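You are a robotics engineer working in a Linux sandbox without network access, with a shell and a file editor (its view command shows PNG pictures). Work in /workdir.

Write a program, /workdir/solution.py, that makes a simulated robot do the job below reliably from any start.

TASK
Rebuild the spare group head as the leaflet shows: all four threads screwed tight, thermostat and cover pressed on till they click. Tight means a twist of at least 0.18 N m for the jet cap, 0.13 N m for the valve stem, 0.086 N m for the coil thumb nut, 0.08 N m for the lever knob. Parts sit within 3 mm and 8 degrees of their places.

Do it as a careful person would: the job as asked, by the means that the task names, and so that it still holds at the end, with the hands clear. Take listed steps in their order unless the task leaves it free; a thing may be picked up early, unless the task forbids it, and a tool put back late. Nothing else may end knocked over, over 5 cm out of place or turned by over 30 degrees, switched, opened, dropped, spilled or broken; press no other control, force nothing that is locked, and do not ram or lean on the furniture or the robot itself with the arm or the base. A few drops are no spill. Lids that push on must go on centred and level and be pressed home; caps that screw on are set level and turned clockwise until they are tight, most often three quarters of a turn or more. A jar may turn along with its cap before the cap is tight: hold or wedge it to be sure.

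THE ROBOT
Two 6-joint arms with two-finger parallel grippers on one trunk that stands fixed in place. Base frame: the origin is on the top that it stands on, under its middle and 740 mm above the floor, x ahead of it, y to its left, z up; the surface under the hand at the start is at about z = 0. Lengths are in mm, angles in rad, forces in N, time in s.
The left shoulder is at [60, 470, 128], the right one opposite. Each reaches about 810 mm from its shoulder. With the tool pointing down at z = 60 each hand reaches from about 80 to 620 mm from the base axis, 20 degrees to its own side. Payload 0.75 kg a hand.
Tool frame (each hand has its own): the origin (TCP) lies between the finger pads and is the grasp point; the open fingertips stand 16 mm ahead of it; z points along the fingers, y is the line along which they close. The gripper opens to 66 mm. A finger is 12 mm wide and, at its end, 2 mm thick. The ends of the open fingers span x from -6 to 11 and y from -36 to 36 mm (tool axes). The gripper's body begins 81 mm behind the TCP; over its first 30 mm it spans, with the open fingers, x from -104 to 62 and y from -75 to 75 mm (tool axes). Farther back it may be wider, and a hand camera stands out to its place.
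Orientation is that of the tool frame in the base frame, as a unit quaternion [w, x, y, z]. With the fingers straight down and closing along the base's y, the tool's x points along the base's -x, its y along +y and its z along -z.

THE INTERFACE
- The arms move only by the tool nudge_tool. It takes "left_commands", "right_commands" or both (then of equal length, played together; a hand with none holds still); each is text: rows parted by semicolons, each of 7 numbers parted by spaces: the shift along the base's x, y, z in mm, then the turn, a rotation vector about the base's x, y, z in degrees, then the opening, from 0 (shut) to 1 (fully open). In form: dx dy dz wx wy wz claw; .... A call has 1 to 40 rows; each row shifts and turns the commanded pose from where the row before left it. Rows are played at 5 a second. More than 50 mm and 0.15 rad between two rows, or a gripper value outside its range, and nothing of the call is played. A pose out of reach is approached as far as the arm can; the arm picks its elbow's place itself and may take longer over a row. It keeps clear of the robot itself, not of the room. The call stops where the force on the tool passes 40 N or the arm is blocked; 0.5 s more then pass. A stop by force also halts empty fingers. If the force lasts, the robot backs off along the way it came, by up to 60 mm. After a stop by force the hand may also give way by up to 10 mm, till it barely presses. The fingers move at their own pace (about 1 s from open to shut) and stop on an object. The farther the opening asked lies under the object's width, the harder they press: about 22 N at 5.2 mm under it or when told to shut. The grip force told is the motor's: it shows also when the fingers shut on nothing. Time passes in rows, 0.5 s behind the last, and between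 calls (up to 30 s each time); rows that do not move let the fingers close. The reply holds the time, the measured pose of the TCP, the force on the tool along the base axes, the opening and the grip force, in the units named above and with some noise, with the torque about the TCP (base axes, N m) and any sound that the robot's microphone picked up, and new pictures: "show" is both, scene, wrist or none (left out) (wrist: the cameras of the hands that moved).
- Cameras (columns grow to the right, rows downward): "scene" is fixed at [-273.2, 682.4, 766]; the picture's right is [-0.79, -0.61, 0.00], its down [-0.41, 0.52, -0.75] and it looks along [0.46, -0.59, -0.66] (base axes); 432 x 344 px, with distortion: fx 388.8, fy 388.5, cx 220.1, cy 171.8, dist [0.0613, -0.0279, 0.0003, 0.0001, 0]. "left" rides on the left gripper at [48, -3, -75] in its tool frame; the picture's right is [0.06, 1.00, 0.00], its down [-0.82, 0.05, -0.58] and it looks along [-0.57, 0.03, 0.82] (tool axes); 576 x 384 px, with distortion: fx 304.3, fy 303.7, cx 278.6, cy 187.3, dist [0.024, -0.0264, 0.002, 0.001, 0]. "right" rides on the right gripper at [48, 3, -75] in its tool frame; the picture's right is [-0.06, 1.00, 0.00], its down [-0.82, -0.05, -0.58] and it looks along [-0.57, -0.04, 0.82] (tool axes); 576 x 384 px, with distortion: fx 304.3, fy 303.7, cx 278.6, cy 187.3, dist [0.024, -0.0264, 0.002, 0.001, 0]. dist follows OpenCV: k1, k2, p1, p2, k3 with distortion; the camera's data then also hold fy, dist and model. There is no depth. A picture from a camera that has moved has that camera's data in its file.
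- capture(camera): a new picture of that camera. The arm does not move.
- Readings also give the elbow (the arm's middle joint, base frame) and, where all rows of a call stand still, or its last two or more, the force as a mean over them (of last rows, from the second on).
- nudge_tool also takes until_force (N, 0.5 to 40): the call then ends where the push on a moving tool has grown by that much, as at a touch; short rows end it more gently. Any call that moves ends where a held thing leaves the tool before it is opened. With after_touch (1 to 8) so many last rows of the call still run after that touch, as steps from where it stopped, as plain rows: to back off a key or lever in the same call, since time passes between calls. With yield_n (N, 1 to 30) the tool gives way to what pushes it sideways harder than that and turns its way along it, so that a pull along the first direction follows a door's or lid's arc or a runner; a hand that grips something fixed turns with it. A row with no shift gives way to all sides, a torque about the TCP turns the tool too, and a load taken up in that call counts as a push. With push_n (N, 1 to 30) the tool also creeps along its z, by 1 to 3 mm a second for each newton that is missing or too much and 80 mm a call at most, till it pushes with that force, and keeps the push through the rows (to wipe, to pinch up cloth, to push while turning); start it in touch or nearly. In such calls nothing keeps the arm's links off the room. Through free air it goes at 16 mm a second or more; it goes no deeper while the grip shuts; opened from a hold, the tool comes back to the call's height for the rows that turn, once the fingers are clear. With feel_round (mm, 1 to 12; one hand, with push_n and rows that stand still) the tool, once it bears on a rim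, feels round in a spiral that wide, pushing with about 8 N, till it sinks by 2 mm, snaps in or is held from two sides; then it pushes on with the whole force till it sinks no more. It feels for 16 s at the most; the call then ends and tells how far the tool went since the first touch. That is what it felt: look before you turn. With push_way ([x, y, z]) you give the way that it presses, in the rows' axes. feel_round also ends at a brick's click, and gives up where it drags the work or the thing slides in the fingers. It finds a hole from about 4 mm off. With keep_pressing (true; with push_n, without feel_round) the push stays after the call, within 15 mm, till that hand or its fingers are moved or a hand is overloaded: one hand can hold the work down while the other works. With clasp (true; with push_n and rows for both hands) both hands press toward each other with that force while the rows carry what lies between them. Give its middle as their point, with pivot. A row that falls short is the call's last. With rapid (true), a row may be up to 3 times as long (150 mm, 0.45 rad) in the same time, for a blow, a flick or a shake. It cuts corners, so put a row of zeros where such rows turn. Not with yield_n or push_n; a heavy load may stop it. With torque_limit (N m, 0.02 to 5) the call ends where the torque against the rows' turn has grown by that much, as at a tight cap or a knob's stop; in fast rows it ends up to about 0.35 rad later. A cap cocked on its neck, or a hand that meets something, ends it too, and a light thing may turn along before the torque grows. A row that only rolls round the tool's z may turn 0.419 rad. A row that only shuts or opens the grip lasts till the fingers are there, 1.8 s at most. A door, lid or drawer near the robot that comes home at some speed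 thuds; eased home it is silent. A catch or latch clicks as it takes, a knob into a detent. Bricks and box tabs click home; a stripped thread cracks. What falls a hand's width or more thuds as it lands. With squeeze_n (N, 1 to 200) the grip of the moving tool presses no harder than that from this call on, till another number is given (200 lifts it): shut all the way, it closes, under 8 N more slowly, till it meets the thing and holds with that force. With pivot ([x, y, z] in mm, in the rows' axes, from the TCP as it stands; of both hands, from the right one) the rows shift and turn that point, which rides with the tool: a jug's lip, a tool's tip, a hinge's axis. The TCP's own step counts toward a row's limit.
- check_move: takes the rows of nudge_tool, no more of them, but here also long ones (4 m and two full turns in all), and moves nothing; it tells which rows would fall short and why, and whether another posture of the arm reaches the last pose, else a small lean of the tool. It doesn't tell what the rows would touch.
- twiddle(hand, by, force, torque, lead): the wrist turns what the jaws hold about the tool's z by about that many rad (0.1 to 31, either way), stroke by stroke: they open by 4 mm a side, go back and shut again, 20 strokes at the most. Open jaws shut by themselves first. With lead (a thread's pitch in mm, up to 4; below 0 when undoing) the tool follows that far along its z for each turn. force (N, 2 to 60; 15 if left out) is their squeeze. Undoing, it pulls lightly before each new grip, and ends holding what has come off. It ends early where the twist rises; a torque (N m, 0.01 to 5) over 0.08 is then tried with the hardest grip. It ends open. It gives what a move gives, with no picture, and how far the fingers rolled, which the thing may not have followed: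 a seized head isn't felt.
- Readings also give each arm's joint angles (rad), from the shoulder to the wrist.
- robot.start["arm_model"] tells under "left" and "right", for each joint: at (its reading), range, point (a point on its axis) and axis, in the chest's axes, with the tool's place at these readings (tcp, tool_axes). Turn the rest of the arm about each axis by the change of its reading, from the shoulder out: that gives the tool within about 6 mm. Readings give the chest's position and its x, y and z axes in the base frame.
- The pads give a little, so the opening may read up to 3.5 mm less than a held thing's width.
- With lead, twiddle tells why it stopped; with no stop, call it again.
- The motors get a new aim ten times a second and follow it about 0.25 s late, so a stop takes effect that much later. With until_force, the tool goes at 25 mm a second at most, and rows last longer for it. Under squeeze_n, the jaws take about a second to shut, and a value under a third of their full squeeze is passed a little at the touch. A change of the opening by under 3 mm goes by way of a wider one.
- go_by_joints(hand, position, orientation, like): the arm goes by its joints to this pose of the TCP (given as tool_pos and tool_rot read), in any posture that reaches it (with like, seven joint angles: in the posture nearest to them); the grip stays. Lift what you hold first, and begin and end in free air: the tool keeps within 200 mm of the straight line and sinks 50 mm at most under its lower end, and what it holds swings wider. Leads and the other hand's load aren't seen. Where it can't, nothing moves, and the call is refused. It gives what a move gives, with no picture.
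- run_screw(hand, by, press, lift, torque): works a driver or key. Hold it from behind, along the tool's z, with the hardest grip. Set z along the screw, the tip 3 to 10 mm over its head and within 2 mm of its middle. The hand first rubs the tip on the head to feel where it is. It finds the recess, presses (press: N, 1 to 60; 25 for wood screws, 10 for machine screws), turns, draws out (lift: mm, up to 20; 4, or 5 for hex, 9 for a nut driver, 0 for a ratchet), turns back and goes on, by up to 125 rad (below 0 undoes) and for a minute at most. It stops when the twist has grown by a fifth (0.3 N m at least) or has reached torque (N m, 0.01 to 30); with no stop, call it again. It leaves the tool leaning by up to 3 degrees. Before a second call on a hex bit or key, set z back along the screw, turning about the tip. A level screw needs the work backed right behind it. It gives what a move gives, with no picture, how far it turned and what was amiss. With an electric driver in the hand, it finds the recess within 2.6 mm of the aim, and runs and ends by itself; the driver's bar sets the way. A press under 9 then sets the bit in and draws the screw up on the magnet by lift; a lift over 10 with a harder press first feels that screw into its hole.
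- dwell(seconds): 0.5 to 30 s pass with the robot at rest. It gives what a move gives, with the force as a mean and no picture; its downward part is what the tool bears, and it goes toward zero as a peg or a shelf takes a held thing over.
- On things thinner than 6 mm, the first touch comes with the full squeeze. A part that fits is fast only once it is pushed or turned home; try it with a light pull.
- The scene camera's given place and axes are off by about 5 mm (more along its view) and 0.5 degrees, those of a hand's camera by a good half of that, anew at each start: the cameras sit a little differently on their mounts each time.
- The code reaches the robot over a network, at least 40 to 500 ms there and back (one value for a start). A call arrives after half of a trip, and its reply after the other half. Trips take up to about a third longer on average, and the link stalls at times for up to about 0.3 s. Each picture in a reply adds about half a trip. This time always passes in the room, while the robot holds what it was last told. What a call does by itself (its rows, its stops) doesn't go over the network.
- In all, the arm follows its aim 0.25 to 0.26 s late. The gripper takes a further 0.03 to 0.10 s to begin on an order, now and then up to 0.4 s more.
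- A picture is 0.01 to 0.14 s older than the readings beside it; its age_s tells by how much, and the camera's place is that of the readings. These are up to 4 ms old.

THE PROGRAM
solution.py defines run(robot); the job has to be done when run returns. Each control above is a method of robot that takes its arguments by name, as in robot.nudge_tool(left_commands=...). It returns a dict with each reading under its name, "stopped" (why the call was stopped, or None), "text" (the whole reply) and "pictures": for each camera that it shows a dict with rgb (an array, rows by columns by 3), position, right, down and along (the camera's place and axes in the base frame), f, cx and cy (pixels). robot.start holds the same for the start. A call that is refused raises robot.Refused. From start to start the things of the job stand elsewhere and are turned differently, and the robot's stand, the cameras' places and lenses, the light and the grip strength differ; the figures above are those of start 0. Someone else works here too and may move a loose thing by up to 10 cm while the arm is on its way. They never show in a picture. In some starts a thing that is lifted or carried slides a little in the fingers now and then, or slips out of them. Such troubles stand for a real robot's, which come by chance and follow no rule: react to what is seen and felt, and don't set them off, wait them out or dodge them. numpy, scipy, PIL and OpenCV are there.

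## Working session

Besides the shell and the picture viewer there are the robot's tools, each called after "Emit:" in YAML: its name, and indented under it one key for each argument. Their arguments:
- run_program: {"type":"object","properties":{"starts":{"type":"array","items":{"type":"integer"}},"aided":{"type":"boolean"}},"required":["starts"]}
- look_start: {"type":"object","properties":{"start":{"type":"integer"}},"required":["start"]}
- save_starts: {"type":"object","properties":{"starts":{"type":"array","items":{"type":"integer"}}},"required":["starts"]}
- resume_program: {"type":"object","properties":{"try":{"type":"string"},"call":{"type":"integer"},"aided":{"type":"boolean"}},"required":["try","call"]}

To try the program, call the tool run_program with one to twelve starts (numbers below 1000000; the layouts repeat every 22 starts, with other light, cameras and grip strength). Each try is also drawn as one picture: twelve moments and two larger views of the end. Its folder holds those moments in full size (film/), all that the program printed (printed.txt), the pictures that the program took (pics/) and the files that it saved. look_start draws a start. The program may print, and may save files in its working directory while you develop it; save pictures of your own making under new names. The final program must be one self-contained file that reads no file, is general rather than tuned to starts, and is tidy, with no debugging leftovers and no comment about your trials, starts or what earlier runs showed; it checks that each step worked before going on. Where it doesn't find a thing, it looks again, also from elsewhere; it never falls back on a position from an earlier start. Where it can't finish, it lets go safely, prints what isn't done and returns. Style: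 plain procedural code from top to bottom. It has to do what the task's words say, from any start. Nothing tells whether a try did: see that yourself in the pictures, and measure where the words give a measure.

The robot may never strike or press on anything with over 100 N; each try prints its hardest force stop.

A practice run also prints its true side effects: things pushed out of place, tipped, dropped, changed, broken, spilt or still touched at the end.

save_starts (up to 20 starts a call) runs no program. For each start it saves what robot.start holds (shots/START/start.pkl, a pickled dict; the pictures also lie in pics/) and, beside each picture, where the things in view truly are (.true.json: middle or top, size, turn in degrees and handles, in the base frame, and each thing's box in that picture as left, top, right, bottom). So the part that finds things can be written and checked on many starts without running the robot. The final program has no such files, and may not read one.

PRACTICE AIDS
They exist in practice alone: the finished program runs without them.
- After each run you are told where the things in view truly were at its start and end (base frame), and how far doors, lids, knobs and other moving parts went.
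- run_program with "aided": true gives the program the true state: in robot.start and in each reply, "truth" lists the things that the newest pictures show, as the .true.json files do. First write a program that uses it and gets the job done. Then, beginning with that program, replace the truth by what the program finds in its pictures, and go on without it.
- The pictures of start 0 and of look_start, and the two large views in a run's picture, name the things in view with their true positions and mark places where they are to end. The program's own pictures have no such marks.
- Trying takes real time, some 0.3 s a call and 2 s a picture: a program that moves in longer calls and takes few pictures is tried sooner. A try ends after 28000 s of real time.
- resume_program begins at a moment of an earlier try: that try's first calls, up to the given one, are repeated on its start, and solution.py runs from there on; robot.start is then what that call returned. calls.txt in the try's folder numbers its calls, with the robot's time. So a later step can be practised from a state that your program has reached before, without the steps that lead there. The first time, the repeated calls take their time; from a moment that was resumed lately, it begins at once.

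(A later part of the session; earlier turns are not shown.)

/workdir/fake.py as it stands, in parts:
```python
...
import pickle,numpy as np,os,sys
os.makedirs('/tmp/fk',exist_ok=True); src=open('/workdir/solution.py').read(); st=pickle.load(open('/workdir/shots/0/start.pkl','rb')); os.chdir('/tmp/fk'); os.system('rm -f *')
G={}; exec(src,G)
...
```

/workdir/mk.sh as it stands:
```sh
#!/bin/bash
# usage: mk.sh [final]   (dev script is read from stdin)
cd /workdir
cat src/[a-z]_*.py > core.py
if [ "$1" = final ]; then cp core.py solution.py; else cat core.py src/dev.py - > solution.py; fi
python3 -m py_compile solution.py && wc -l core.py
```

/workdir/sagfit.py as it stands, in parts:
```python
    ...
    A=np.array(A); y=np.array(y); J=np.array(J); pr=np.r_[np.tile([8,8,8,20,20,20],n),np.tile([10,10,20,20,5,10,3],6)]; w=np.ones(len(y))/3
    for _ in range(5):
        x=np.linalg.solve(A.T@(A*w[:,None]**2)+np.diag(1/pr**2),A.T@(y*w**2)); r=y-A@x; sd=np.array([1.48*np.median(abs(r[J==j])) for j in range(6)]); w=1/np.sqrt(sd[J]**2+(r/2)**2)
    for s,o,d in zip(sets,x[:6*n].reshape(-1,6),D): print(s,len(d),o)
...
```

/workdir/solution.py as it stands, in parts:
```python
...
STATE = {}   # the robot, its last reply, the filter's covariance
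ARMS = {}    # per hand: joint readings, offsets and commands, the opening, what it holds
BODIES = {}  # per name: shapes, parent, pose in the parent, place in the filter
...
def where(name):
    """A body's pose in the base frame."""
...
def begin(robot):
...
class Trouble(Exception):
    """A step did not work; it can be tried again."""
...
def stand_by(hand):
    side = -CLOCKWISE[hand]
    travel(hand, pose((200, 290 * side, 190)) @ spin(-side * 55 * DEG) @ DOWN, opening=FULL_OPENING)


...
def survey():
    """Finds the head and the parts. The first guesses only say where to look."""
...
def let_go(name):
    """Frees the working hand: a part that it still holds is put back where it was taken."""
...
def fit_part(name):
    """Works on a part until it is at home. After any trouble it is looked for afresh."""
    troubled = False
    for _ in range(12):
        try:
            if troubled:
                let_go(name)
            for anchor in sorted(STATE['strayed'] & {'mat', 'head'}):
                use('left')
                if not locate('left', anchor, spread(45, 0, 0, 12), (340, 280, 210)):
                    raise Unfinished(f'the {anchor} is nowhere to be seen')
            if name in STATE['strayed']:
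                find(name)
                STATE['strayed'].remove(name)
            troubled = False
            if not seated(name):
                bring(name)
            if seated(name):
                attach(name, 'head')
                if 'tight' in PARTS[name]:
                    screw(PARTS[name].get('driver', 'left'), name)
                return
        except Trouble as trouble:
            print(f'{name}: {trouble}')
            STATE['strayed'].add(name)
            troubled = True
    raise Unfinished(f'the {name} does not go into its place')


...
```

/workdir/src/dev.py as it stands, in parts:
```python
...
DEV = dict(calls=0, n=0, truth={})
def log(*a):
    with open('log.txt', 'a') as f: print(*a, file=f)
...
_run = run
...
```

```bash
cd /workdir; ls runs/021_start22 | grep -v -E "look|^ck" | head -30; ls *.py *.sh | tr '\n' ' '; f=$(ls runs/021_start22/*.py 2>/dev/null | head -1); [ -n "$f" ] && sed -n '/^def script/,$p' $f
```

```text
calls.pkl
calls.txt
drop_coil.pkl
drop_jet.pkl
drop_lever_knob.pkl
drop_plunger.pkl
drop_second_heater.pkl
drop_washer.pkl
film
film.png
log.txt
pics
printed.txt
solution.py
ba0.py bias.py calls.py core.py df2.py dim2.py dim3.py dimfit.py fake.py ffit.py ffit2.py geo.py jl.py kfit.py kin0.py lib0.py loose.py lv.sh meas.py mhead.py mhead2.py mk.sh mmat.py mont.py of.sh ofind.py olook.py plot.py reach.py rep.py retry.py sagfit.py show.py slides.py solution.py t1.py t2.py t3.py t4.py t5.py t6.py tr.py tw.py vis0.py x1.py def script(robot):
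    k=int(os.getcwd().split('start')[-1]); rng=np.random.default_rng(k)
    begin(robot); survey(); names=list(PARTS)
    mine=[names[(k*6+i*7+(k//3))%18] for i in range(6)]
    for name in dict.fromkeys(mine):
        spec=PARTS[name]; hand=spec.get('hand','left'); DEV['part']=name
        try:
            use(hand)
            grasp,end=plan(hand,name,(0,12,18,24,-12,-22),[home(name,spec['seat'])],np.inf)
            pick(hand,name,grasp)
            up=rng.uniform(0,80); way=home(name,0)[:3,3]-where(name)[:3,3]; way[2]=0
            side=rng.uniform(0,.35) if up>45 else 0
            follow(hand,[solve(hand,ARMS[hand]['angles'],pose(way*side*s*s+(0,0,up*s))@where(hand)@FINGERTIPS,FINGERTIPS) for s in np.linspace(0,1,6)[1:]],take_up=.015,rest=0)
            lost=where(name); fingers(hand,spec['width']+12,rest=6); put(name,None,lost,np.full(6,1e-4)); BODIES[name]['shapes']=[]
            lift(hand,30); anchor_command(hand)
            data=dict(name=name,hand=hand,lost=lost,state=copy.deepcopy((STATE['cov'],ARMS,BODIES)),far=[],near=[]); size=spec['width']+2*spec.get('rim',0)
            spot=lost[:3,3].copy(); spot[2]=floor_under(spot[None])[0]; data['spot']=spot
            slots=[(where('mat')@pose(PARTS[n]['slot']))[:2,3] for n in PARTS if n!=name and PARTS[n]['slot'] and BODIES[n]['shapes']]
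            def truth():
                T=STATE['reply'].get('truth') or []; T=T['things'] if isinstance(T,dict) else T
                w=name.split()[-1]; w={'cap':'jet cap','jet':'brass jet'}.get(w,w)
                return [x for x in T if w in x['name'] and not (w in('seal','heater') and min(norm(np.subtract(x['centre'][:2],s)) for s in slots)<12)]
            seen=[]
            for _ in itertools.islice(lookouts(hand,spot,210+size),3): data['far'].append(STATE['reply']); seen+=truth()
            if seen:
                t=min(seen,key=lambda x:norm(np.subtract(x['centre'],spot))); data['truth']=t
                for _ in itertools.islice(lookouts(hand,np.array(t['centre'],float),130+size),3): data['near'].append(STATE['reply'])
                log('DROP',name,'from',lost[:3,3].round(0),'to',t['centre'],'d %.0f'%norm(np.subtract(t['centre'][:2],spot[:2])),'tilt',t['tilt'],t['foot_top_z'])
            else: log('DROP',name,'from',lost[:3,3].round(0),'not seen')
            pickle.dump(data,open('drop_%s.pkl'%name.replace(' ','_'),'wb'))
        except (Trouble,Unfinished) as e:
            fingers(hand,60); lift(hand,50); anchor_command(hand)
```

```bash
cd /workdir && ./mk.sh <<'E'
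def script(robot): _run(robot)
E
OPENBLAS_NUM_THREADS=1 timeout 500 python3 fake.py 2>&1 | tail -20; grep -E "^##|grasp|END|Error" /tmp/fk/log.txt | tail -20
```

```text
1622 core.py
Stopped: the jet cap binds on its thread. Not done: jet cap, plunger, spring, valve stem, first heater, second heater, thermostat, probe, coil, washer, thumb nut, jacket, lever knob, cover.
  grasp turn 15 lean 0 checks 1 swing 0
  grasp turn 60 lean 0 checks 1 swing 0
  grasp turn -30 lean 0 checks 1 swing 0
  grasp turn -15 lean 12 checks 1 swing 0
  grasp turn 0 lean 18 checks 1 swing -60
## Unfinished: the jet cap binds on its thread  call 102 t92
END calls 107 clock 96.40000000000083 cpu 15.772544774
```

```bash
cd /workdir && cat >> src/dev.py <<'E'
_follow = follow
def follow(hand, path, **k):
    n = DEV.get('part')
    if n in DEV.get('drop', ()) and BODIES[n]['parent'] == hand and k.get('take_up') == .015:
        DEV['drop'].remove(n); cut = int(DEV['rng'].integers(3, min(len(path) - 3, 20)))
        arm = ARMS[hand]; real = globals()['as_commands']
        def fake(h, rows):
            text = real(h, rows)[h + '_commands'].split(';')
            return {h + '_commands': ';'.join(r if i < len(text) - 4 else r.rsplit(' ', 1)[0] + ' %.3f' % min(1, (BODIES[n]['span'] + 8) / 66) for i, r in enumerate(text))}
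        globals()['as_commands'] = fake
        try: _follow(hand, path[:cut + 3], take_up=.015, rest=1)
        finally: globals()['as_commands'] = real
        _follow(hand, [], rest=4); _follow(hand, [], rest=5, opening=0)
        log('DROP', n, 'row', cut, 'of', len(path), 'from', where(n)[:3, 3])
        raise Trouble('dropped on purpose')
    return _follow(hand, path, **k)
def chain(robot, names, drop):
    k = int(os.getcwd().split('start')[-1]); DEV.update(drop=set(drop), rng=np.random.default_rng(k))
    begin(robot); survey()
    for name in names:
        DEV['part'] = name
        try: fit_part(name); log('## DONE', name, 't%.0f' % STATE['reply']['clock'])
        except Unfinished:
            let_go(name)
    stand_by(STATE['working'])
E
./mk.sh <<'E'
def script(robot):
    k=int(os.getcwd().split('start')[-1])
    names=[('jet seal','jet','strainer'),('valve seal','plunger','spring'),('first heater','thermostat','probe'),('valve stem','coil','washer'),('jacket','lever knob','cover'),('jet cap','valve stem','thumb nut')][k%6]
    chain(robot,names,names)
E
sed -i 's/for _ in range(12):\n        try/XX/' solution.py; python3 - <<'E'
s=open('/workdir/solution.py').read()
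s=s.replace("    for _ in range(12):\n        try:","    for _ in range(5):\n        try:")
open('/workdir/solution.py','w').write(s)
E
grep -c "range(5)" solution.py
```

```text
1622 core.py
1
```

Emit:
run_program:
  starts: [44,45,46,47,48,49,50,51,52,53,54,55]
  aided: true

```text
start 44: the program ran to its end; ended at 1385 s after 367 calls; force stops 0; side effects: none; picture: runs/023_start44/film.png
truly, at the start (base frame, mm): spare group head middle [143.0, 5.0, 50.0], turned -90.0 degrees; red seal middle [12.0, 239.0, 17.0], turned -90.0 degrees; red seal middle [12.0, 187.0, 17.0], turned -90.0 degrees; brass jet middle [12.0, 291.0, 19.0], turned -90.0 degrees; mesh strainer middle [12.0, 343.0, 16.0], turned -90.0 degrees; valve plunger middle [68.0, 291.0, 25.0], turned -90.0 degrees; valve spring middle [68.0, 239.0, 15.0], turned -90.0 degrees; heater cartridge middle [124.0, 343.0, 27.0], turned -90.0 degrees; heater cartridge middle [124.0, 291.0, 27.0], turned -90.0 degrees; temperature probe middle [124.0, 239.0, 28.0], turned -90.0 degrees; solenoid coil middle [190.0, 333.0, 24.0], turned -90.0 degrees; thick washer middle [190.0, 270.0, 17.0], turned -90.0 degrees; chrome jacket middle [220.0, -245.0, 48.0], turned -90.0 degrees; jet cap middle [68.0, 343.0, 23.0], turned -90.0 degrees; valve stem middle [68.0, 187.0, 38.0], turned -90.0 degrees; safety thermostat middle [124.0, 187.0, 18.0], turned -90.0 degrees
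truly, at the end (base frame, mm): spare group head middle [143.0, 5.0, 50.0], turned -90.0 degrees; red seal middle [11.0, 240.0, 17.0], turned -90.0 degrees; red seal middle [11.0, 188.0, 17.0], turned -90.0 degrees; brass jet middle [11.0, 292.0, 19.0], turned -90.0 degrees; mesh strainer middle [11.0, 344.0, 16.0], turned -90.0 degrees; valve plunger middle [67.0, 292.0, 25.0], turned -90.0 degrees; valve spring middle [67.0, 240.0, 15.0], turned -90.0 degrees; heater cartridge middle [123.0, 344.0, 27.0], turned -90.0 degrees; heater cartridge middle [180.0, 7.0, 82.0], turned -101.0 degrees; temperature probe middle [105.0, 40.0, 83.0], turned -45.0 degrees; solenoid coil middle [189.0, 334.0, 24.0], turned -90.0 degrees; thick washer middle [189.0, 271.0, 17.0], turned -90.0 degrees; chrome jacket middle [220.0, -245.0, 48.0], turned -90.0 degrees; jet cap middle [67.0, 344.0, 23.0], turned -90.0 degrees; valve stem middle [67.0, 188.0, 38.0], turned -90.0 degrees; safety thermostat middle [106.0, 7.0, 72.0], turned -89.0 degrees
first heater: dropped on purpose
thermostat: dropped on purpose
probe: dropped on purpose

start 45: the program ran to its end; ended at 2468 s after 534 calls; force stops 1, the hardest at 41 N; side effects: none; picture: runs/023_start45/film.png
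truly, at the start (base frame, mm): spare group head middle [147.0, 15.0, 50.0], turned -81.0 degrees; red seal middle [12.0, 239.0, 17.0], turned -90.0 degrees; red seal middle [12.0, 187.0, 17.0], turned -90.0 degrees; brass jet middle [12.0, 291.0, 19.0], turned -90.0 degrees; mesh strainer middle [12.0, 343.0, 16.0], turned -90.0 degrees; valve plunger middle [68.0, 291.0, 25.0], turned -90.0 degrees; valve spring middle [68.0, 239.0, 15.0], turned -90.0 degrees; heater cartridge middle [124.0, 343.0, 27.0], turned -90.0 degrees; heater cartridge middle [124.0, 291.0, 27.0], turned -90.0 degrees; temperature probe middle [124.0, 239.0, 28.0], turned -90.0 degrees; solenoid coil middle [190.0, 333.0, 24.0], turned -90.0 degrees; thick washer middle [190.0, 270.0, 17.0], turned -90.0 degrees; chrome jacket middle [215.0, -245.0, 48.0], turned -94.0 degrees; jet cap middle [68.0, 343.0, 23.0], turned -90.0 degrees; valve stem middle [68.0, 187.0, 38.0], turned -90.0 degrees; safety thermostat middle [124.0, 187.0, 18.0], turned -90.0 degrees
truly, at the end (base frame, mm): spare group head middle [147.0, 15.0, 50.0], turned -81.0 degrees; red seal middle [13.0, 239.0, 17.0], turned -90.0 degrees; red seal middle [13.0, 187.0, 17.0], turned -90.0 degrees; brass jet middle [13.0, 291.0, 19.0], turned -90.0 degrees; mesh strainer middle [13.0, 343.0, 16.0], turned -90.0 degrees; valve plunger middle [69.0, 291.0, 25.0], turned -90.0 degrees; valve spring middle [69.0, 239.0, 15.0], turned -90.0 degrees; heater cartridge middle [125.0, 343.0, 27.0], turned -90.0 degrees; heater cartridge middle [125.0, 291.0, 27.0], turned -90.0 degrees; temperature probe middle [125.0, 239.0, 28.0], turned -90.0 degrees; solenoid coil middle [255.0, 301.0, 44.0], turned 58.0 degrees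; thick washer middle [142.0, 57.0, 76.0], turned 83.0 degrees; chrome jacket middle [215.0, -245.0, 48.0], turned -94.0 degrees; jet cap middle [69.0, 343.0, 23.0], turned -90.0 degrees; valve stem middle [257.0, 304.0, 18.0], turned 133.0 degrees; safety thermostat middle [125.0, 187.0, 18.0], turned -90.0 degrees
valve stem: dropped on purpose
valve stem: it slipped out of the fingers
coil: the coil is not where it was
coil: dropped on purpose
coil: the coil does not show in its place
washer: dropped on purpose
washer: the washer does not show in its place
washer: the washer does not show in its place
washer: the washer does not show in its place

start 46: the program ran to its end; ended at 1145 s after 277 calls; force stops 0; side effects: none; picture: runs/023_start46/film.png
truly, at the start (base frame, mm): spare group head middle [175.0, 12.0, 50.0], turned -85.0 degrees; red seal middle [12.0, 239.0, 17.0], turned -90.0 degrees; red seal middle [12.0, 187.0, 17.0], turned -90.0 degrees; brass jet middle [12.0, 291.0, 19.0], turned -90.0 degrees; mesh strainer middle [12.0, 343.0, 16.0], turned -90.0 degrees; valve plunger middle [68.0, 291.0, 25.0], turned -90.0 degrees; valve spring middle [68.0, 239.0, 15.0], turned -90.0 degrees; heater cartridge middle [124.0, 343.0, 27.0], turned -90.0 degrees; heater cartridge middle [124.0, 291.0, 27.0], turned -90.0 degrees; temperature probe middle [124.0, 239.0, 28.0], turned -90.0 degrees; solenoid coil middle [190.0, 333.0, 24.0], turned -90.0 degrees; thick washer middle [190.0, 270.0, 17.0], turned -90.0 degrees; chrome jacket middle [217.0, -240.0, 48.0], turned -91.0 degrees; jet cap middle [68.0, 343.0, 23.0], turned -90.0 degrees; valve stem middle [68.0, 187.0, 38.0], turned -90.0 degrees; safety thermostat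 middle [124.0, 187.0, 18.0], turned -90.0 degrees
truly, at the end (base frame, mm): spare group head middle [175.0, 12.0, 50.0], turned -85.0 degrees; red seal middle [12.0, 239.0, 17.0], turned -90.0 degrees; red seal middle [12.0, 187.0, 17.0], turned -90.0 degrees; brass jet middle [12.0, 291.0, 19.0], turned -90.0 degrees; mesh strainer middle [12.0, 343.0, 16.0], turned -90.0 degrees; valve plunger middle [68.0, 291.0, 25.0], turned -90.0 degrees; valve spring middle [68.0, 239.0, 15.0], turned -90.0 degrees; heater cartridge middle [124.0, 343.0, 27.0], turned -90.0 degrees; heater cartridge middle [124.0, 291.0, 27.0], turned -90.0 degrees; temperature probe middle [124.0, 239.0, 28.0], turned -90.0 degrees; solenoid coil middle [190.0, 333.0, 24.0], turned -90.0 degrees; thick washer middle [190.0, 270.0, 17.0], turned -90.0 degrees; chrome jacket middle [172.0, 31.0, 90.0], turned -91.0 degrees; jet cap middle [68.0, 343.0, 23.0], turned -90.0 degrees; valve stem middle [68.0, 187.0, 38.0], turned -90.0 degrees; safety thermostat middle [124.0, 187.0, 18.0], turned -90.0 degrees
jacket: dropped on purpose
lever knob: dropped on purpose
cover: dropped on purpose

start 47: the program ran to its end; ended at 755 s after 346 calls; force stops 0; side effects: none; picture: runs/023_start47/film.png
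truly, at the start (base frame, mm): spare group head middle [155.0, 22.0, 50.0], turned -88.0 degrees; red seal middle [12.0, 239.0, 17.0], turned -90.0 degrees; red seal middle [12.0, 187.0, 17.0], turned -90.0 degrees; brass jet middle [12.0, 291.0, 19.0], turned -90.0 degrees; mesh strainer middle [12.0, 343.0, 16.0], turned -90.0 degrees; valve plunger middle [68.0, 291.0, 25.0], turned -90.0 degrees; valve spring middle [68.0, 239.0, 15.0], turned -90.0 degrees; heater cartridge middle [124.0, 343.0, 27.0], turned -90.0 degrees; heater cartridge middle [124.0, 291.0, 27.0], turned -90.0 degrees; temperature probe middle [124.0, 239.0, 28.0], turned -90.0 degrees; solenoid coil middle [190.0, 333.0, 24.0], turned -90.0 degrees; thick washer middle [190.0, 270.0, 17.0], turned -90.0 degrees; chrome jacket middle [220.0, -245.0, 48.0], turned -90.0 degrees; jet cap middle [68.0, 343.0, 23.0], turned -90.0 degrees; valve stem middle [68.0, 187.0, 38.0], turned -90.0 degrees; safety thermostat middle [124.0, 187.0, 18.0], turned -90.0 degrees
truly, at the end (base frame, mm): spare group head middle [155.0, 22.0, 50.0], turned -88.0 degrees; red seal middle [12.0, 239.0, 17.0], turned -90.0 degrees; red seal middle [12.0, 187.0, 17.0], turned -90.0 degrees; brass jet middle [12.0, 291.0, 19.0], turned -90.0 degrees; mesh strainer middle [12.0, 343.0, 16.0], turned -90.0 degrees; valve plunger middle [68.0, 291.0, 25.0], turned -90.0 degrees; valve spring middle [68.0, 239.0, 15.0], turned -90.0 degrees; heater cartridge middle [124.0, 343.0, 27.0], turned -90.0 degrees; heater cartridge middle [124.0, 291.0, 27.0], turned -90.0 degrees; temperature probe middle [124.0, 239.0, 28.0], turned -90.0 degrees; solenoid coil middle [190.0, 333.0, 24.0], turned -90.0 degrees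; thick washer middle [190.0, 270.0, 17.0], turned -90.0 degrees; chrome jacket middle [220.0, -245.0, 48.0], turned -90.0 degrees; jet cap middle [156.0, 11.0, 81.0], turned -10.0 degrees; valve stem middle [154.0, 66.0, 96.0], turned -102.0 degrees; safety thermostat middle [124.0, 187.0, 18.0], turned -90.0 degrees
jet cap: dropped on purpose
valve stem: dropped on purpose
thumb nut: dropped on purpose

start 48: the program ran to its end; ended at 487 s after 164 calls; force stops 0; side effects: none; picture: runs/023_start48/film.png
truly, at the start (base frame, mm): spare group head middle [160.0, -15.0, 50.0], turned -88.0 degrees; valve plunger middle [68.0, 291.0, 25.0], turned -90.0 degrees; heater cartridge middle [124.0, 343.0, 27.0], turned -90.0 degrees; heater cartridge middle [124.0, 291.0, 27.0], turned -90.0 degrees; temperature probe middle [124.0, 239.0, 28.0], turned -90.0 degrees; solenoid coil middle [190.0, 333.0, 24.0], turned -90.0 degrees; thick washer middle [190.0, 270.0, 17.0], turned -90.0 degrees; chrome jacket middle [224.0, -247.0, 48.0], turned -91.0 degrees; jet cap middle [68.0, 343.0, 23.0], turned -90.0 degrees; valve stem middle [68.0, 187.0, 38.0], turned -90.0 degrees; safety thermostat middle [124.0, 187.0, 18.0], turned -90.0 degrees; coil thumb nut middle [190.0, 210.0, 14.0], turned -90.0 degrees; group cover middle [67.0, -230.0, 25.0], turned -91.0 degrees; lever knob middle [260.0, 210.0, 27.0], turned -90.0 degrees; green t-shirt middle [253.0, 633.0, 44.0]; group head fittings board middle [144.0, -246.0, 4.0], turned -91.0 degrees
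truly, at the end (base frame, mm): spare group head middle [160.0, -15.0, 50.0], turned -88.0 degrees; red seal middle [161.0, -27.0, 64.0], turned 58.0 degrees; mesh strainer middle [160.0, -25.0, 82.0], turned -67.0 degrees; valve plunger middle [68.0, 293.0, 25.0], turned -90.0 degrees; heater cartridge middle [125.0, 345.0, 27.0], turned -90.0 degrees; heater cartridge middle [124.0, 293.0, 27.0], turned -90.0 degrees; temperature probe middle [124.0, 241.0, 28.0], turned -90.0 degrees; solenoid coil middle [190.0, 334.0, 24.0], turned -90.0 degrees; thick washer middle [190.0, 271.0, 17.0], turned -90.0 degrees; chrome jacket middle [224.0, -247.0, 48.0], turned -91.0 degrees; jet cap middle [69.0, 345.0, 23.0], turned -90.0 degrees; valve stem middle [67.0, 189.0, 38.0], turned -90.0 degrees; safety thermostat middle [123.0, 189.0, 18.0], turned -90.0 degrees; coil thumb nut middle [189.0, 211.0, 14.0], turned -91.0 degrees; group cover middle [67.0, -230.0, 25.0], turned -91.0 degrees; lever knob middle [259.0, 211.0, 27.0], turned -91.0 degrees
jet seal: dropped on purpose
jet: dropped on purpose
strainer: dropped on purpose

start 49: the program ran to its end; ended at 892 s after 240 calls; force stops 0; side effects: spare jet cap is still touched; picture: runs/023_start49/film.png
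truly, at the start (base frame, mm): spare group head middle [167.0, -7.0, 50.0], turned -101.0 degrees; red seal middle [9.0, 246.0, 17.0], turned -91.0 degrees; red seal middle [8.0, 194.0, 17.0], turned -91.0 degrees; brass jet middle [10.0, 298.0, 19.0], turned -91.0 degrees; mesh strainer middle [11.0, 350.0, 16.0], turned -91.0 degrees; valve plunger middle [66.0, 296.0, 25.0], turned -91.0 degrees; valve spring middle [65.0, 244.0, 15.0], turned -91.0 degrees; heater cartridge middle [123.0, 347.0, 27.0], turned -91.0 degrees; heater cartridge middle [122.0, 295.0, 27.0], turned -91.0 degrees; temperature probe middle [121.0, 243.0, 28.0], turned -91.0 degrees; solenoid coil middle [189.0, 336.0, 24.0], turned -91.0 degrees; thick washer middle [188.0, 273.0, 17.0], turned -91.0 degrees; chrome jacket middle [233.0, -248.0, 48.0], turned -90.0 degrees; jet cap middle [67.0, 348.0, 23.0], turned -91.0 degrees; valve stem middle [64.0, 192.0, 38.0], turned -91.0 degrees; safety thermostat middle [120.0, 191.0, 18.0], turned -91.0 degrees
truly, at the end (base frame, mm): spare group head middle [167.0, -7.0, 50.0], turned -101.0 degrees; red seal middle [9.0, 252.0, 17.0], turned -92.0 degrees; red seal middle [175.0, 36.0, 64.0], turned -100.0 degrees; brass jet middle [11.0, 304.0, 19.0], turned -92.0 degrees; mesh strainer middle [12.0, 356.0, 16.0], turned -92.0 degrees; valve plunger middle [176.0, 36.0, 79.0], turned -101.0 degrees; valve spring middle [176.0, 36.0, 95.0], turned -116.0 degrees; heater cartridge middle [124.0, 352.0, 27.0], turned -92.0 degrees; heater cartridge middle [123.0, 300.0, 27.0], turned -92.0 degrees; temperature probe middle [121.0, 248.0, 28.0], turned -92.0 degrees; solenoid coil middle [190.0, 340.0, 24.0], turned -92.0 degrees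; thick washer middle [188.0, 277.0, 17.0], turned -92.0 degrees; chrome jacket middle [233.0, -248.0, 48.0], turned -90.0 degrees; jet cap middle [68.0, 354.0, 23.0], turned -91.0 degrees; valve stem middle [64.0, 198.0, 38.0], turned -92.0 degrees; safety thermostat middle [120.0, 196.0, 18.0], turned -92.0 degrees
valve seal: dropped on purpose
plunger: dropped on purpose
spring: dropped on purpose

start 50: the program ran to its end; ended at 694 s after 199 calls; force stops 0; side effects: none; picture: runs/023_start50/film.png
truly, at the start (base frame, mm): spare group head middle [137.0, 42.0, 50.0], turned -94.0 degrees; red seal middle [12.0, 239.0, 17.0], turned -90.0 degrees; red seal middle [12.0, 187.0, 17.0], turned -90.0 degrees; brass jet middle [12.0, 291.0, 19.0], turned -90.0 degrees; mesh strainer middle [12.0, 343.0, 16.0], turned -90.0 degrees; valve plunger middle [68.0, 291.0, 25.0], turned -90.0 degrees; valve spring middle [68.0, 239.0, 15.0], turned -90.0 degrees; heater cartridge middle [124.0, 343.0, 27.0], turned -90.0 degrees; heater cartridge middle [124.0, 291.0, 27.0], turned -90.0 degrees; temperature probe middle [124.0, 239.0, 28.0], turned -90.0 degrees; solenoid coil middle [190.0, 333.0, 24.0], turned -90.0 degrees; thick washer middle [190.0, 270.0, 17.0], turned -90.0 degrees; chrome jacket middle [209.0, -246.0, 48.0], turned -90.0 degrees; jet cap middle [68.0, 343.0, 23.0], turned -90.0 degrees; valve stem middle [68.0, 187.0, 38.0], turned -90.0 degrees; safety thermostat middle [124.0, 187.0, 18.0], turned -90.0 degrees
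truly, at the end (base frame, mm): spare group head middle [137.0, 42.0, 50.0], turned -94.0 degrees; red seal middle [12.0, 240.0, 17.0], turned -90.0 degrees; red seal middle [12.0, 188.0, 17.0], turned -90.0 degrees; brass jet middle [12.0, 292.0, 19.0], turned -90.0 degrees; mesh strainer middle [12.0, 344.0, 16.0], turned -90.0 degrees; valve plunger middle [68.0, 292.0, 25.0], turned -90.0 degrees; valve spring middle [68.0, 240.0, 15.0], turned -90.0 degrees; heater cartridge middle [124.0, 344.0, 27.0], turned -90.0 degrees; heater cartridge middle [175.0, 41.0, 82.0], turned -151.0 degrees; temperature probe middle [101.0, 78.0, 83.0], turned -137.0 degrees; solenoid coil middle [190.0, 334.0, 24.0], turned -90.0 degrees; thick washer middle [190.0, 271.0, 17.0], turned -90.0 degrees; chrome jacket middle [209.0, -246.0, 48.0], turned -90.0 degrees; jet cap middle [68.0, 344.0, 23.0], turned -90.0 degrees; valve stem middle [68.0, 188.0, 38.0], turned -90.0 degrees; safety thermostat middle [100.0, 45.0, 72.0], turned -96.0 degrees
first heater: dropped on purpose
thermostat: dropped on purpose
probe: dropped on purpose

start 51: the program ran to its end; ended at 913 s after 262 calls; force stops 0; side effects: none; picture: runs/023_start51/film.png
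truly, at the start (base frame, mm): spare group head middle [173.0, 14.0, 50.0], turned -85.0 degrees; red seal middle [12.0, 239.0, 17.0], turned -90.0 degrees; red seal middle [12.0, 187.0, 17.0], turned -90.0 degrees; mesh strainer middle [12.0, 343.0, 16.0], turned -90.0 degrees; valve plunger middle [68.0, 291.0, 25.0], turned -90.0 degrees; heater cartridge middle [124.0, 343.0, 27.0], turned -90.0 degrees; heater cartridge middle [124.0, 291.0, 27.0], turned -90.0 degrees; temperature probe middle [124.0, 239.0, 28.0], turned -90.0 degrees; solenoid coil middle [190.0, 333.0, 24.0], turned -90.0 degrees; thick washer middle [190.0, 270.0, 17.0], turned -90.0 degrees; chrome jacket middle [215.0, -270.0, 48.0], turned -99.0 degrees; jet cap middle [68.0, 343.0, 23.0], turned -90.0 degrees; valve stem middle [68.0, 187.0, 38.0], turned -90.0 degrees; safety thermostat middle [124.0, 187.0, 18.0], turned -90.0 degrees; coil thumb nut middle [190.0, 210.0, 14.0], turned -90.0 degrees; group cover middle [61.0, -231.0, 25.0], turned -99.0 degrees
truly, at the end (base frame, mm): spare group head middle [173.0, 14.0, 50.0], turned -85.0 degrees; red seal middle [10.0, 240.0, 17.0], turned -90.0 degrees; red seal middle [11.0, 188.0, 17.0], turned -90.0 degrees; mesh strainer middle [10.0, 344.0, 16.0], turned -90.0 degrees; valve plunger middle [66.0, 293.0, 25.0], turned -90.0 degrees; valve spring middle [66.0, 240.0, 15.0], turned -90.0 degrees; heater cartridge middle [122.0, 345.0, 27.0], turned -90.0 degrees; heater cartridge middle [122.0, 293.0, 27.0], turned -90.0 degrees; temperature probe middle [108.0, 287.0, 15.0], turned -118.0 degrees; solenoid coil middle [169.0, 58.0, 96.0], turned 95.0 degrees; thick washer middle [169.0, 59.0, 114.0], turned 175.0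 degrees; chrome jacket middle [215.0, -270.0, 48.0], turned -99.0 degrees; jet cap middle [66.0, 345.0, 23.0], turned -90.0 degrees; valve stem middle [169.0, 58.0, 96.0], turned -101.0 degrees; safety thermostat middle [123.0, 189.0, 18.0], turned -90.0 degrees; coil thumb nut middle [189.0, 212.0, 14.0], turned -90.0 degrees
valve stem: dropped on purpose
coil: dropped on purpose
washer: dropped on purpose
washer: it slipped out of the fingers

start 52: the program ran to its end; ended at 1953 s after 405 calls; force stops 0; side effects: none; picture: runs/023_start52/film.png
truly, at the start (base frame, mm): spare group head middle [169.0, -17.0, 50.0], turned -92.0 degrees; red seal middle [12.0, 239.0, 17.0], turned -90.0 degrees; red seal middle [12.0, 187.0, 17.0], turned -90.0 degrees; brass jet middle [12.0, 291.0, 19.0], turned -90.0 degrees; mesh strainer middle [12.0, 343.0, 16.0], turned -90.0 degrees; valve plunger middle [68.0, 291.0, 25.0], turned -90.0 degrees; valve spring middle [68.0, 239.0, 15.0], turned -90.0 degrees; heater cartridge middle [124.0, 343.0, 27.0], turned -90.0 degrees; heater cartridge middle [124.0, 291.0, 27.0], turned -90.0 degrees; temperature probe middle [124.0, 239.0, 28.0], turned -90.0 degrees; solenoid coil middle [190.0, 333.0, 24.0], turned -90.0 degrees; thick washer middle [190.0, 270.0, 17.0], turned -90.0 degrees; chrome jacket middle [223.0, -241.0, 48.0], turned -89.0 degrees; jet cap middle [68.0, 343.0, 23.0], turned -90.0 degrees; valve stem middle [68.0, 187.0, 38.0], turned -90.0 degrees; safety thermostat middle [124.0, 187.0, 18.0], turned -90.0 degrees
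truly, at the end (base frame, mm): spare group head middle [169.0, -17.0, 50.0], turned -92.0 degrees; red seal middle [12.0, 239.0, 17.0], turned -90.0 degrees; red seal middle [12.0, 187.0, 17.0], turned -90.0 degrees; brass jet middle [12.0, 291.0, 19.0], turned -90.0 degrees; mesh strainer middle [12.0, 343.0, 16.0], turned -90.0 degrees; valve plunger middle [68.0, 291.0, 25.0], turned -90.0 degrees; valve spring middle [68.0, 239.0, 15.0], turned -90.0 degrees; heater cartridge middle [124.0, 343.0, 27.0], turned -90.0 degrees; heater cartridge middle [124.0, 291.0, 27.0], turned -90.0 degrees; temperature probe middle [124.0, 239.0, 28.0], turned -90.0 degrees; solenoid coil middle [190.0, 333.0, 24.0], turned -90.0 degrees; thick washer middle [190.0, 270.0, 17.0], turned -90.0 degrees; chrome jacket middle [198.0, -125.0, 64.0], turned -79.0 degrees; jet cap middle [68.0, 343.0, 23.0], turned -90.0 degrees; valve stem middle [68.0, 187.0, 38.0], turned -90.0 degrees; safety thermostat middle [124.0, 187.0, 18.0], turned -90.0 degrees
jacket: dropped on purpose
lever knob: dropped on purpose
lever knob: the lever knob does not show in its place
cover: dropped on purpose

start 53: the program ran to its end; ended at 714 s after 315 calls; force stops 0; side effects: none; picture: runs/023_start53/film.png
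truly, at the start (base frame, mm): spare group head middle [170.0, 7.0, 50.0], turned -63.0 degrees; red seal middle [12.0, 239.0, 17.0], turned -90.0 degrees; red seal middle [12.0, 187.0, 17.0], turned -90.0 degrees; brass jet middle [12.0, 291.0, 19.0], turned -90.0 degrees; mesh strainer middle [12.0, 343.0, 16.0], turned -90.0 degrees; valve plunger middle [68.0, 291.0, 25.0], turned -90.0 degrees; valve spring middle [68.0, 239.0, 15.0], turned -90.0 degrees; heater cartridge middle [124.0, 343.0, 27.0], turned -90.0 degrees; heater cartridge middle [124.0, 291.0, 27.0], turned -90.0 degrees; temperature probe middle [124.0, 239.0, 28.0], turned -90.0 degrees; solenoid coil middle [190.0, 333.0, 24.0], turned -90.0 degrees; thick washer middle [190.0, 270.0, 17.0], turned -90.0 degrees; chrome jacket middle [225.0, -265.0, 48.0], turned -95.0 degrees; jet cap middle [68.0, 343.0, 23.0], turned -90.0 degrees; valve stem middle [68.0, 187.0, 38.0], turned -90.0 degrees; safety thermostat middle [124.0, 187.0, 18.0], turned -90.0 degrees
truly, at the end (base frame, mm): spare group head middle [170.0, 7.0, 50.0], turned -63.0 degrees; red seal middle [12.0, 239.0, 17.0], turned -90.0 degrees; red seal middle [12.0, 187.0, 17.0], turned -90.0 degrees; brass jet middle [12.0, 291.0, 19.0], turned -90.0 degrees; mesh strainer middle [12.0, 343.0, 16.0], turned -90.0 degrees; valve plunger middle [68.0, 291.0, 25.0], turned -90.0 degrees; valve spring middle [68.0, 239.0, 15.0], turned -90.0 degrees; heater cartridge middle [124.0, 343.0, 27.0], turned -90.0 degrees; heater cartridge middle [124.0, 291.0, 27.0], turned -90.0 degrees; temperature probe middle [124.0, 239.0, 28.0], turned -90.0 degrees; solenoid coil middle [190.0, 333.0, 24.0], turned -90.0 degrees;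 thick washer middle [190.0, 270.0, 17.0], turned -90.0 degrees; chrome jacket middle [225.0, -265.0, 48.0], turned -95.0 degrees; jet cap middle [175.0, -3.0, 81.0], turned 81.0 degrees; valve stem middle [150.0, 46.0, 96.0], turned -60.0 degrees; safety thermostat middle [124.0, 187.0, 18.0], turned -90.0 degrees
jet cap: dropped on purpose
valve stem: dropped on purpose
thumb nut: dropped on purpose

start 54: the program ran to its end; ended at 2684 s after 523 calls; force stops 0; side effects: none; picture: runs/023_start54/film.png
truly, at the start (base frame, mm): spare group head middle [153.0, -15.0, 50.0], turned -91.0 degrees; red seal middle [12.0, 239.0, 17.0], turned -90.0 degrees; red seal middle [12.0, 187.0, 17.0], turned -90.0 degrees; mesh strainer middle [12.0, 343.0, 16.0], turned -90.0 degrees; valve plunger middle [68.0, 291.0, 25.0], turned -90.0 degrees; heater cartridge middle [124.0, 343.0, 27.0], turned -90.0 degrees; heater cartridge middle [124.0, 291.0, 27.0], turned -90.0 degrees; temperature probe middle [124.0, 239.0, 28.0], turned -90.0 degrees; solenoid coil middle [190.0, 333.0, 24.0], turned -90.0 degrees; thick washer middle [190.0, 270.0, 17.0], turned -90.0 degrees; chrome jacket middle [223.0, -248.0, 48.0], turned -93.0 degrees; jet cap middle [68.0, 343.0, 23.0], turned -90.0 degrees; valve stem middle [68.0, 187.0, 38.0], turned -90.0 degrees; safety thermostat middle [124.0, 187.0, 18.0], turned -90.0 degrees; coil thumb nut middle [190.0, 210.0, 14.0], turned -90.0 degrees; group cover middle [66.0, -226.0, 25.0], turned -93.0 degrees
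truly, at the end (base frame, mm): spare group head middle [153.0, -15.0, 50.0], turned -91.0 degrees; red seal middle [152.0, -25.0, 64.0], turned 60.0 degrees; red seal middle [12.0, 190.0, 17.0], turned -91.0 degrees; mesh strainer middle [58.0, 312.0, 16.0], turned 25.0 degrees; valve plunger middle [69.0, 294.0, 25.0], turned -91.0 degrees; valve spring middle [68.0, 242.0, 15.0], turned -91.0 degrees; heater cartridge middle [125.0, 345.0, 27.0], turned -91.0 degrees; heater cartridge middle [125.0, 293.0, 27.0], turned -91.0 degrees; temperature probe middle [124.0, 241.0, 28.0], turned -91.0 degrees; solenoid coil middle [191.0, 335.0, 24.0], turned -91.0 degrees; thick washer middle [191.0, 272.0, 17.0], turned -91.0 degrees; chrome jacket middle [223.0, -248.0, 48.0], turned -93.0 degrees; jet cap middle [69.0, 346.0, 23.0], turned -91.0 degrees; valve stem middle [68.0, 190.0, 38.0], turned -90.0 degrees; safety thermostat middle [124.0, 189.0, 18.0], turned -91.0 degrees; coil thumb nut middle [190.0, 212.0, 14.0], turned -91.0 degrees
jet seal: dropped on purpose
jet: dropped on purpose
strainer: the strainer is not where it was
strainer: dropped on purpose

start 55: the program ran to its end; ended at 2376 s after 587 calls; force stops 0; side effects: none; picture: runs/023_start55/film.png
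truly, at the start (base frame, mm): spare group head middle [149.0, 33.0, 50.0], turned -100.0 degrees; red seal middle [10.0, 235.0, 17.0], turned -90.0 degrees; red seal middle [11.0, 183.0, 17.0], turned -90.0 degrees; brass jet middle [10.0, 287.0, 19.0], turned -90.0 degrees; mesh strainer middle [9.0, 339.0, 16.0], turned -90.0 degrees; valve plunger middle [66.0, 288.0, 25.0], turned -90.0 degrees; valve spring middle [66.0, 236.0, 15.0], turned -90.0 degrees; heater cartridge middle [121.0, 340.0, 27.0], turned -90.0 degrees; heater cartridge middle [122.0, 288.0, 27.0], turned -90.0 degrees; temperature probe middle [122.0, 236.0, 28.0], turned -90.0 degrees; solenoid coil middle [187.0, 331.0, 24.0], turned -90.0 degrees; thick washer middle [188.0, 268.0, 17.0], turned -90.0 degrees; chrome jacket middle [213.0, -249.0, 48.0], turned -93.0 degrees; jet cap middle [65.0, 340.0, 23.0], turned -90.0 degrees; valve stem middle [67.0, 184.0, 38.0], turned -90.0 degrees; safety thermostat middle [123.0, 184.0, 18.0], turned -90.0 degrees
truly, at the end (base frame, mm): spare group head middle [149.0, 33.0, 50.0], turned -100.0 degrees; red seal middle [10.0, 238.0, 17.0], turned -90.0 degrees; red seal middle [156.0, 76.0, 64.0], turned -103.0 degrees; brass jet middle [10.0, 290.0, 19.0], turned -90.0 degrees; mesh strainer middle [10.0, 342.0, 16.0], turned -90.0 degrees; valve plunger middle [156.0, 76.0, 79.0], turned -85.0 degrees; valve spring middle [108.0, 210.0, 13.0], turned -68.0 degrees; heater cartridge middle [122.0, 342.0, 27.0], turned -90.0 degrees; heater cartridge middle [122.0, 290.0, 27.0], turned -90.0 degrees; temperature probe middle [122.0, 238.0, 28.0], turned -90.0 degrees; solenoid coil middle [188.0, 332.0, 24.0], turned -90.0 degrees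; thick washer middle [188.0, 269.0, 17.0], turned -90.0 degrees; chrome jacket middle [213.0, -249.0, 48.0], turned -93.0 degrees; jet cap middle [66.0, 342.0, 23.0], turned -90.0 degrees; valve stem middle [67.0, 186.0, 38.0], turned -90.0 degrees; safety thermostat middle [123.0, 186.0, 18.0], turned -90.0 degrees
valve seal: dropped on purpose
plunger: dropped on purpose
spring: dropped on purpose
spring: the spring is not where it was
```

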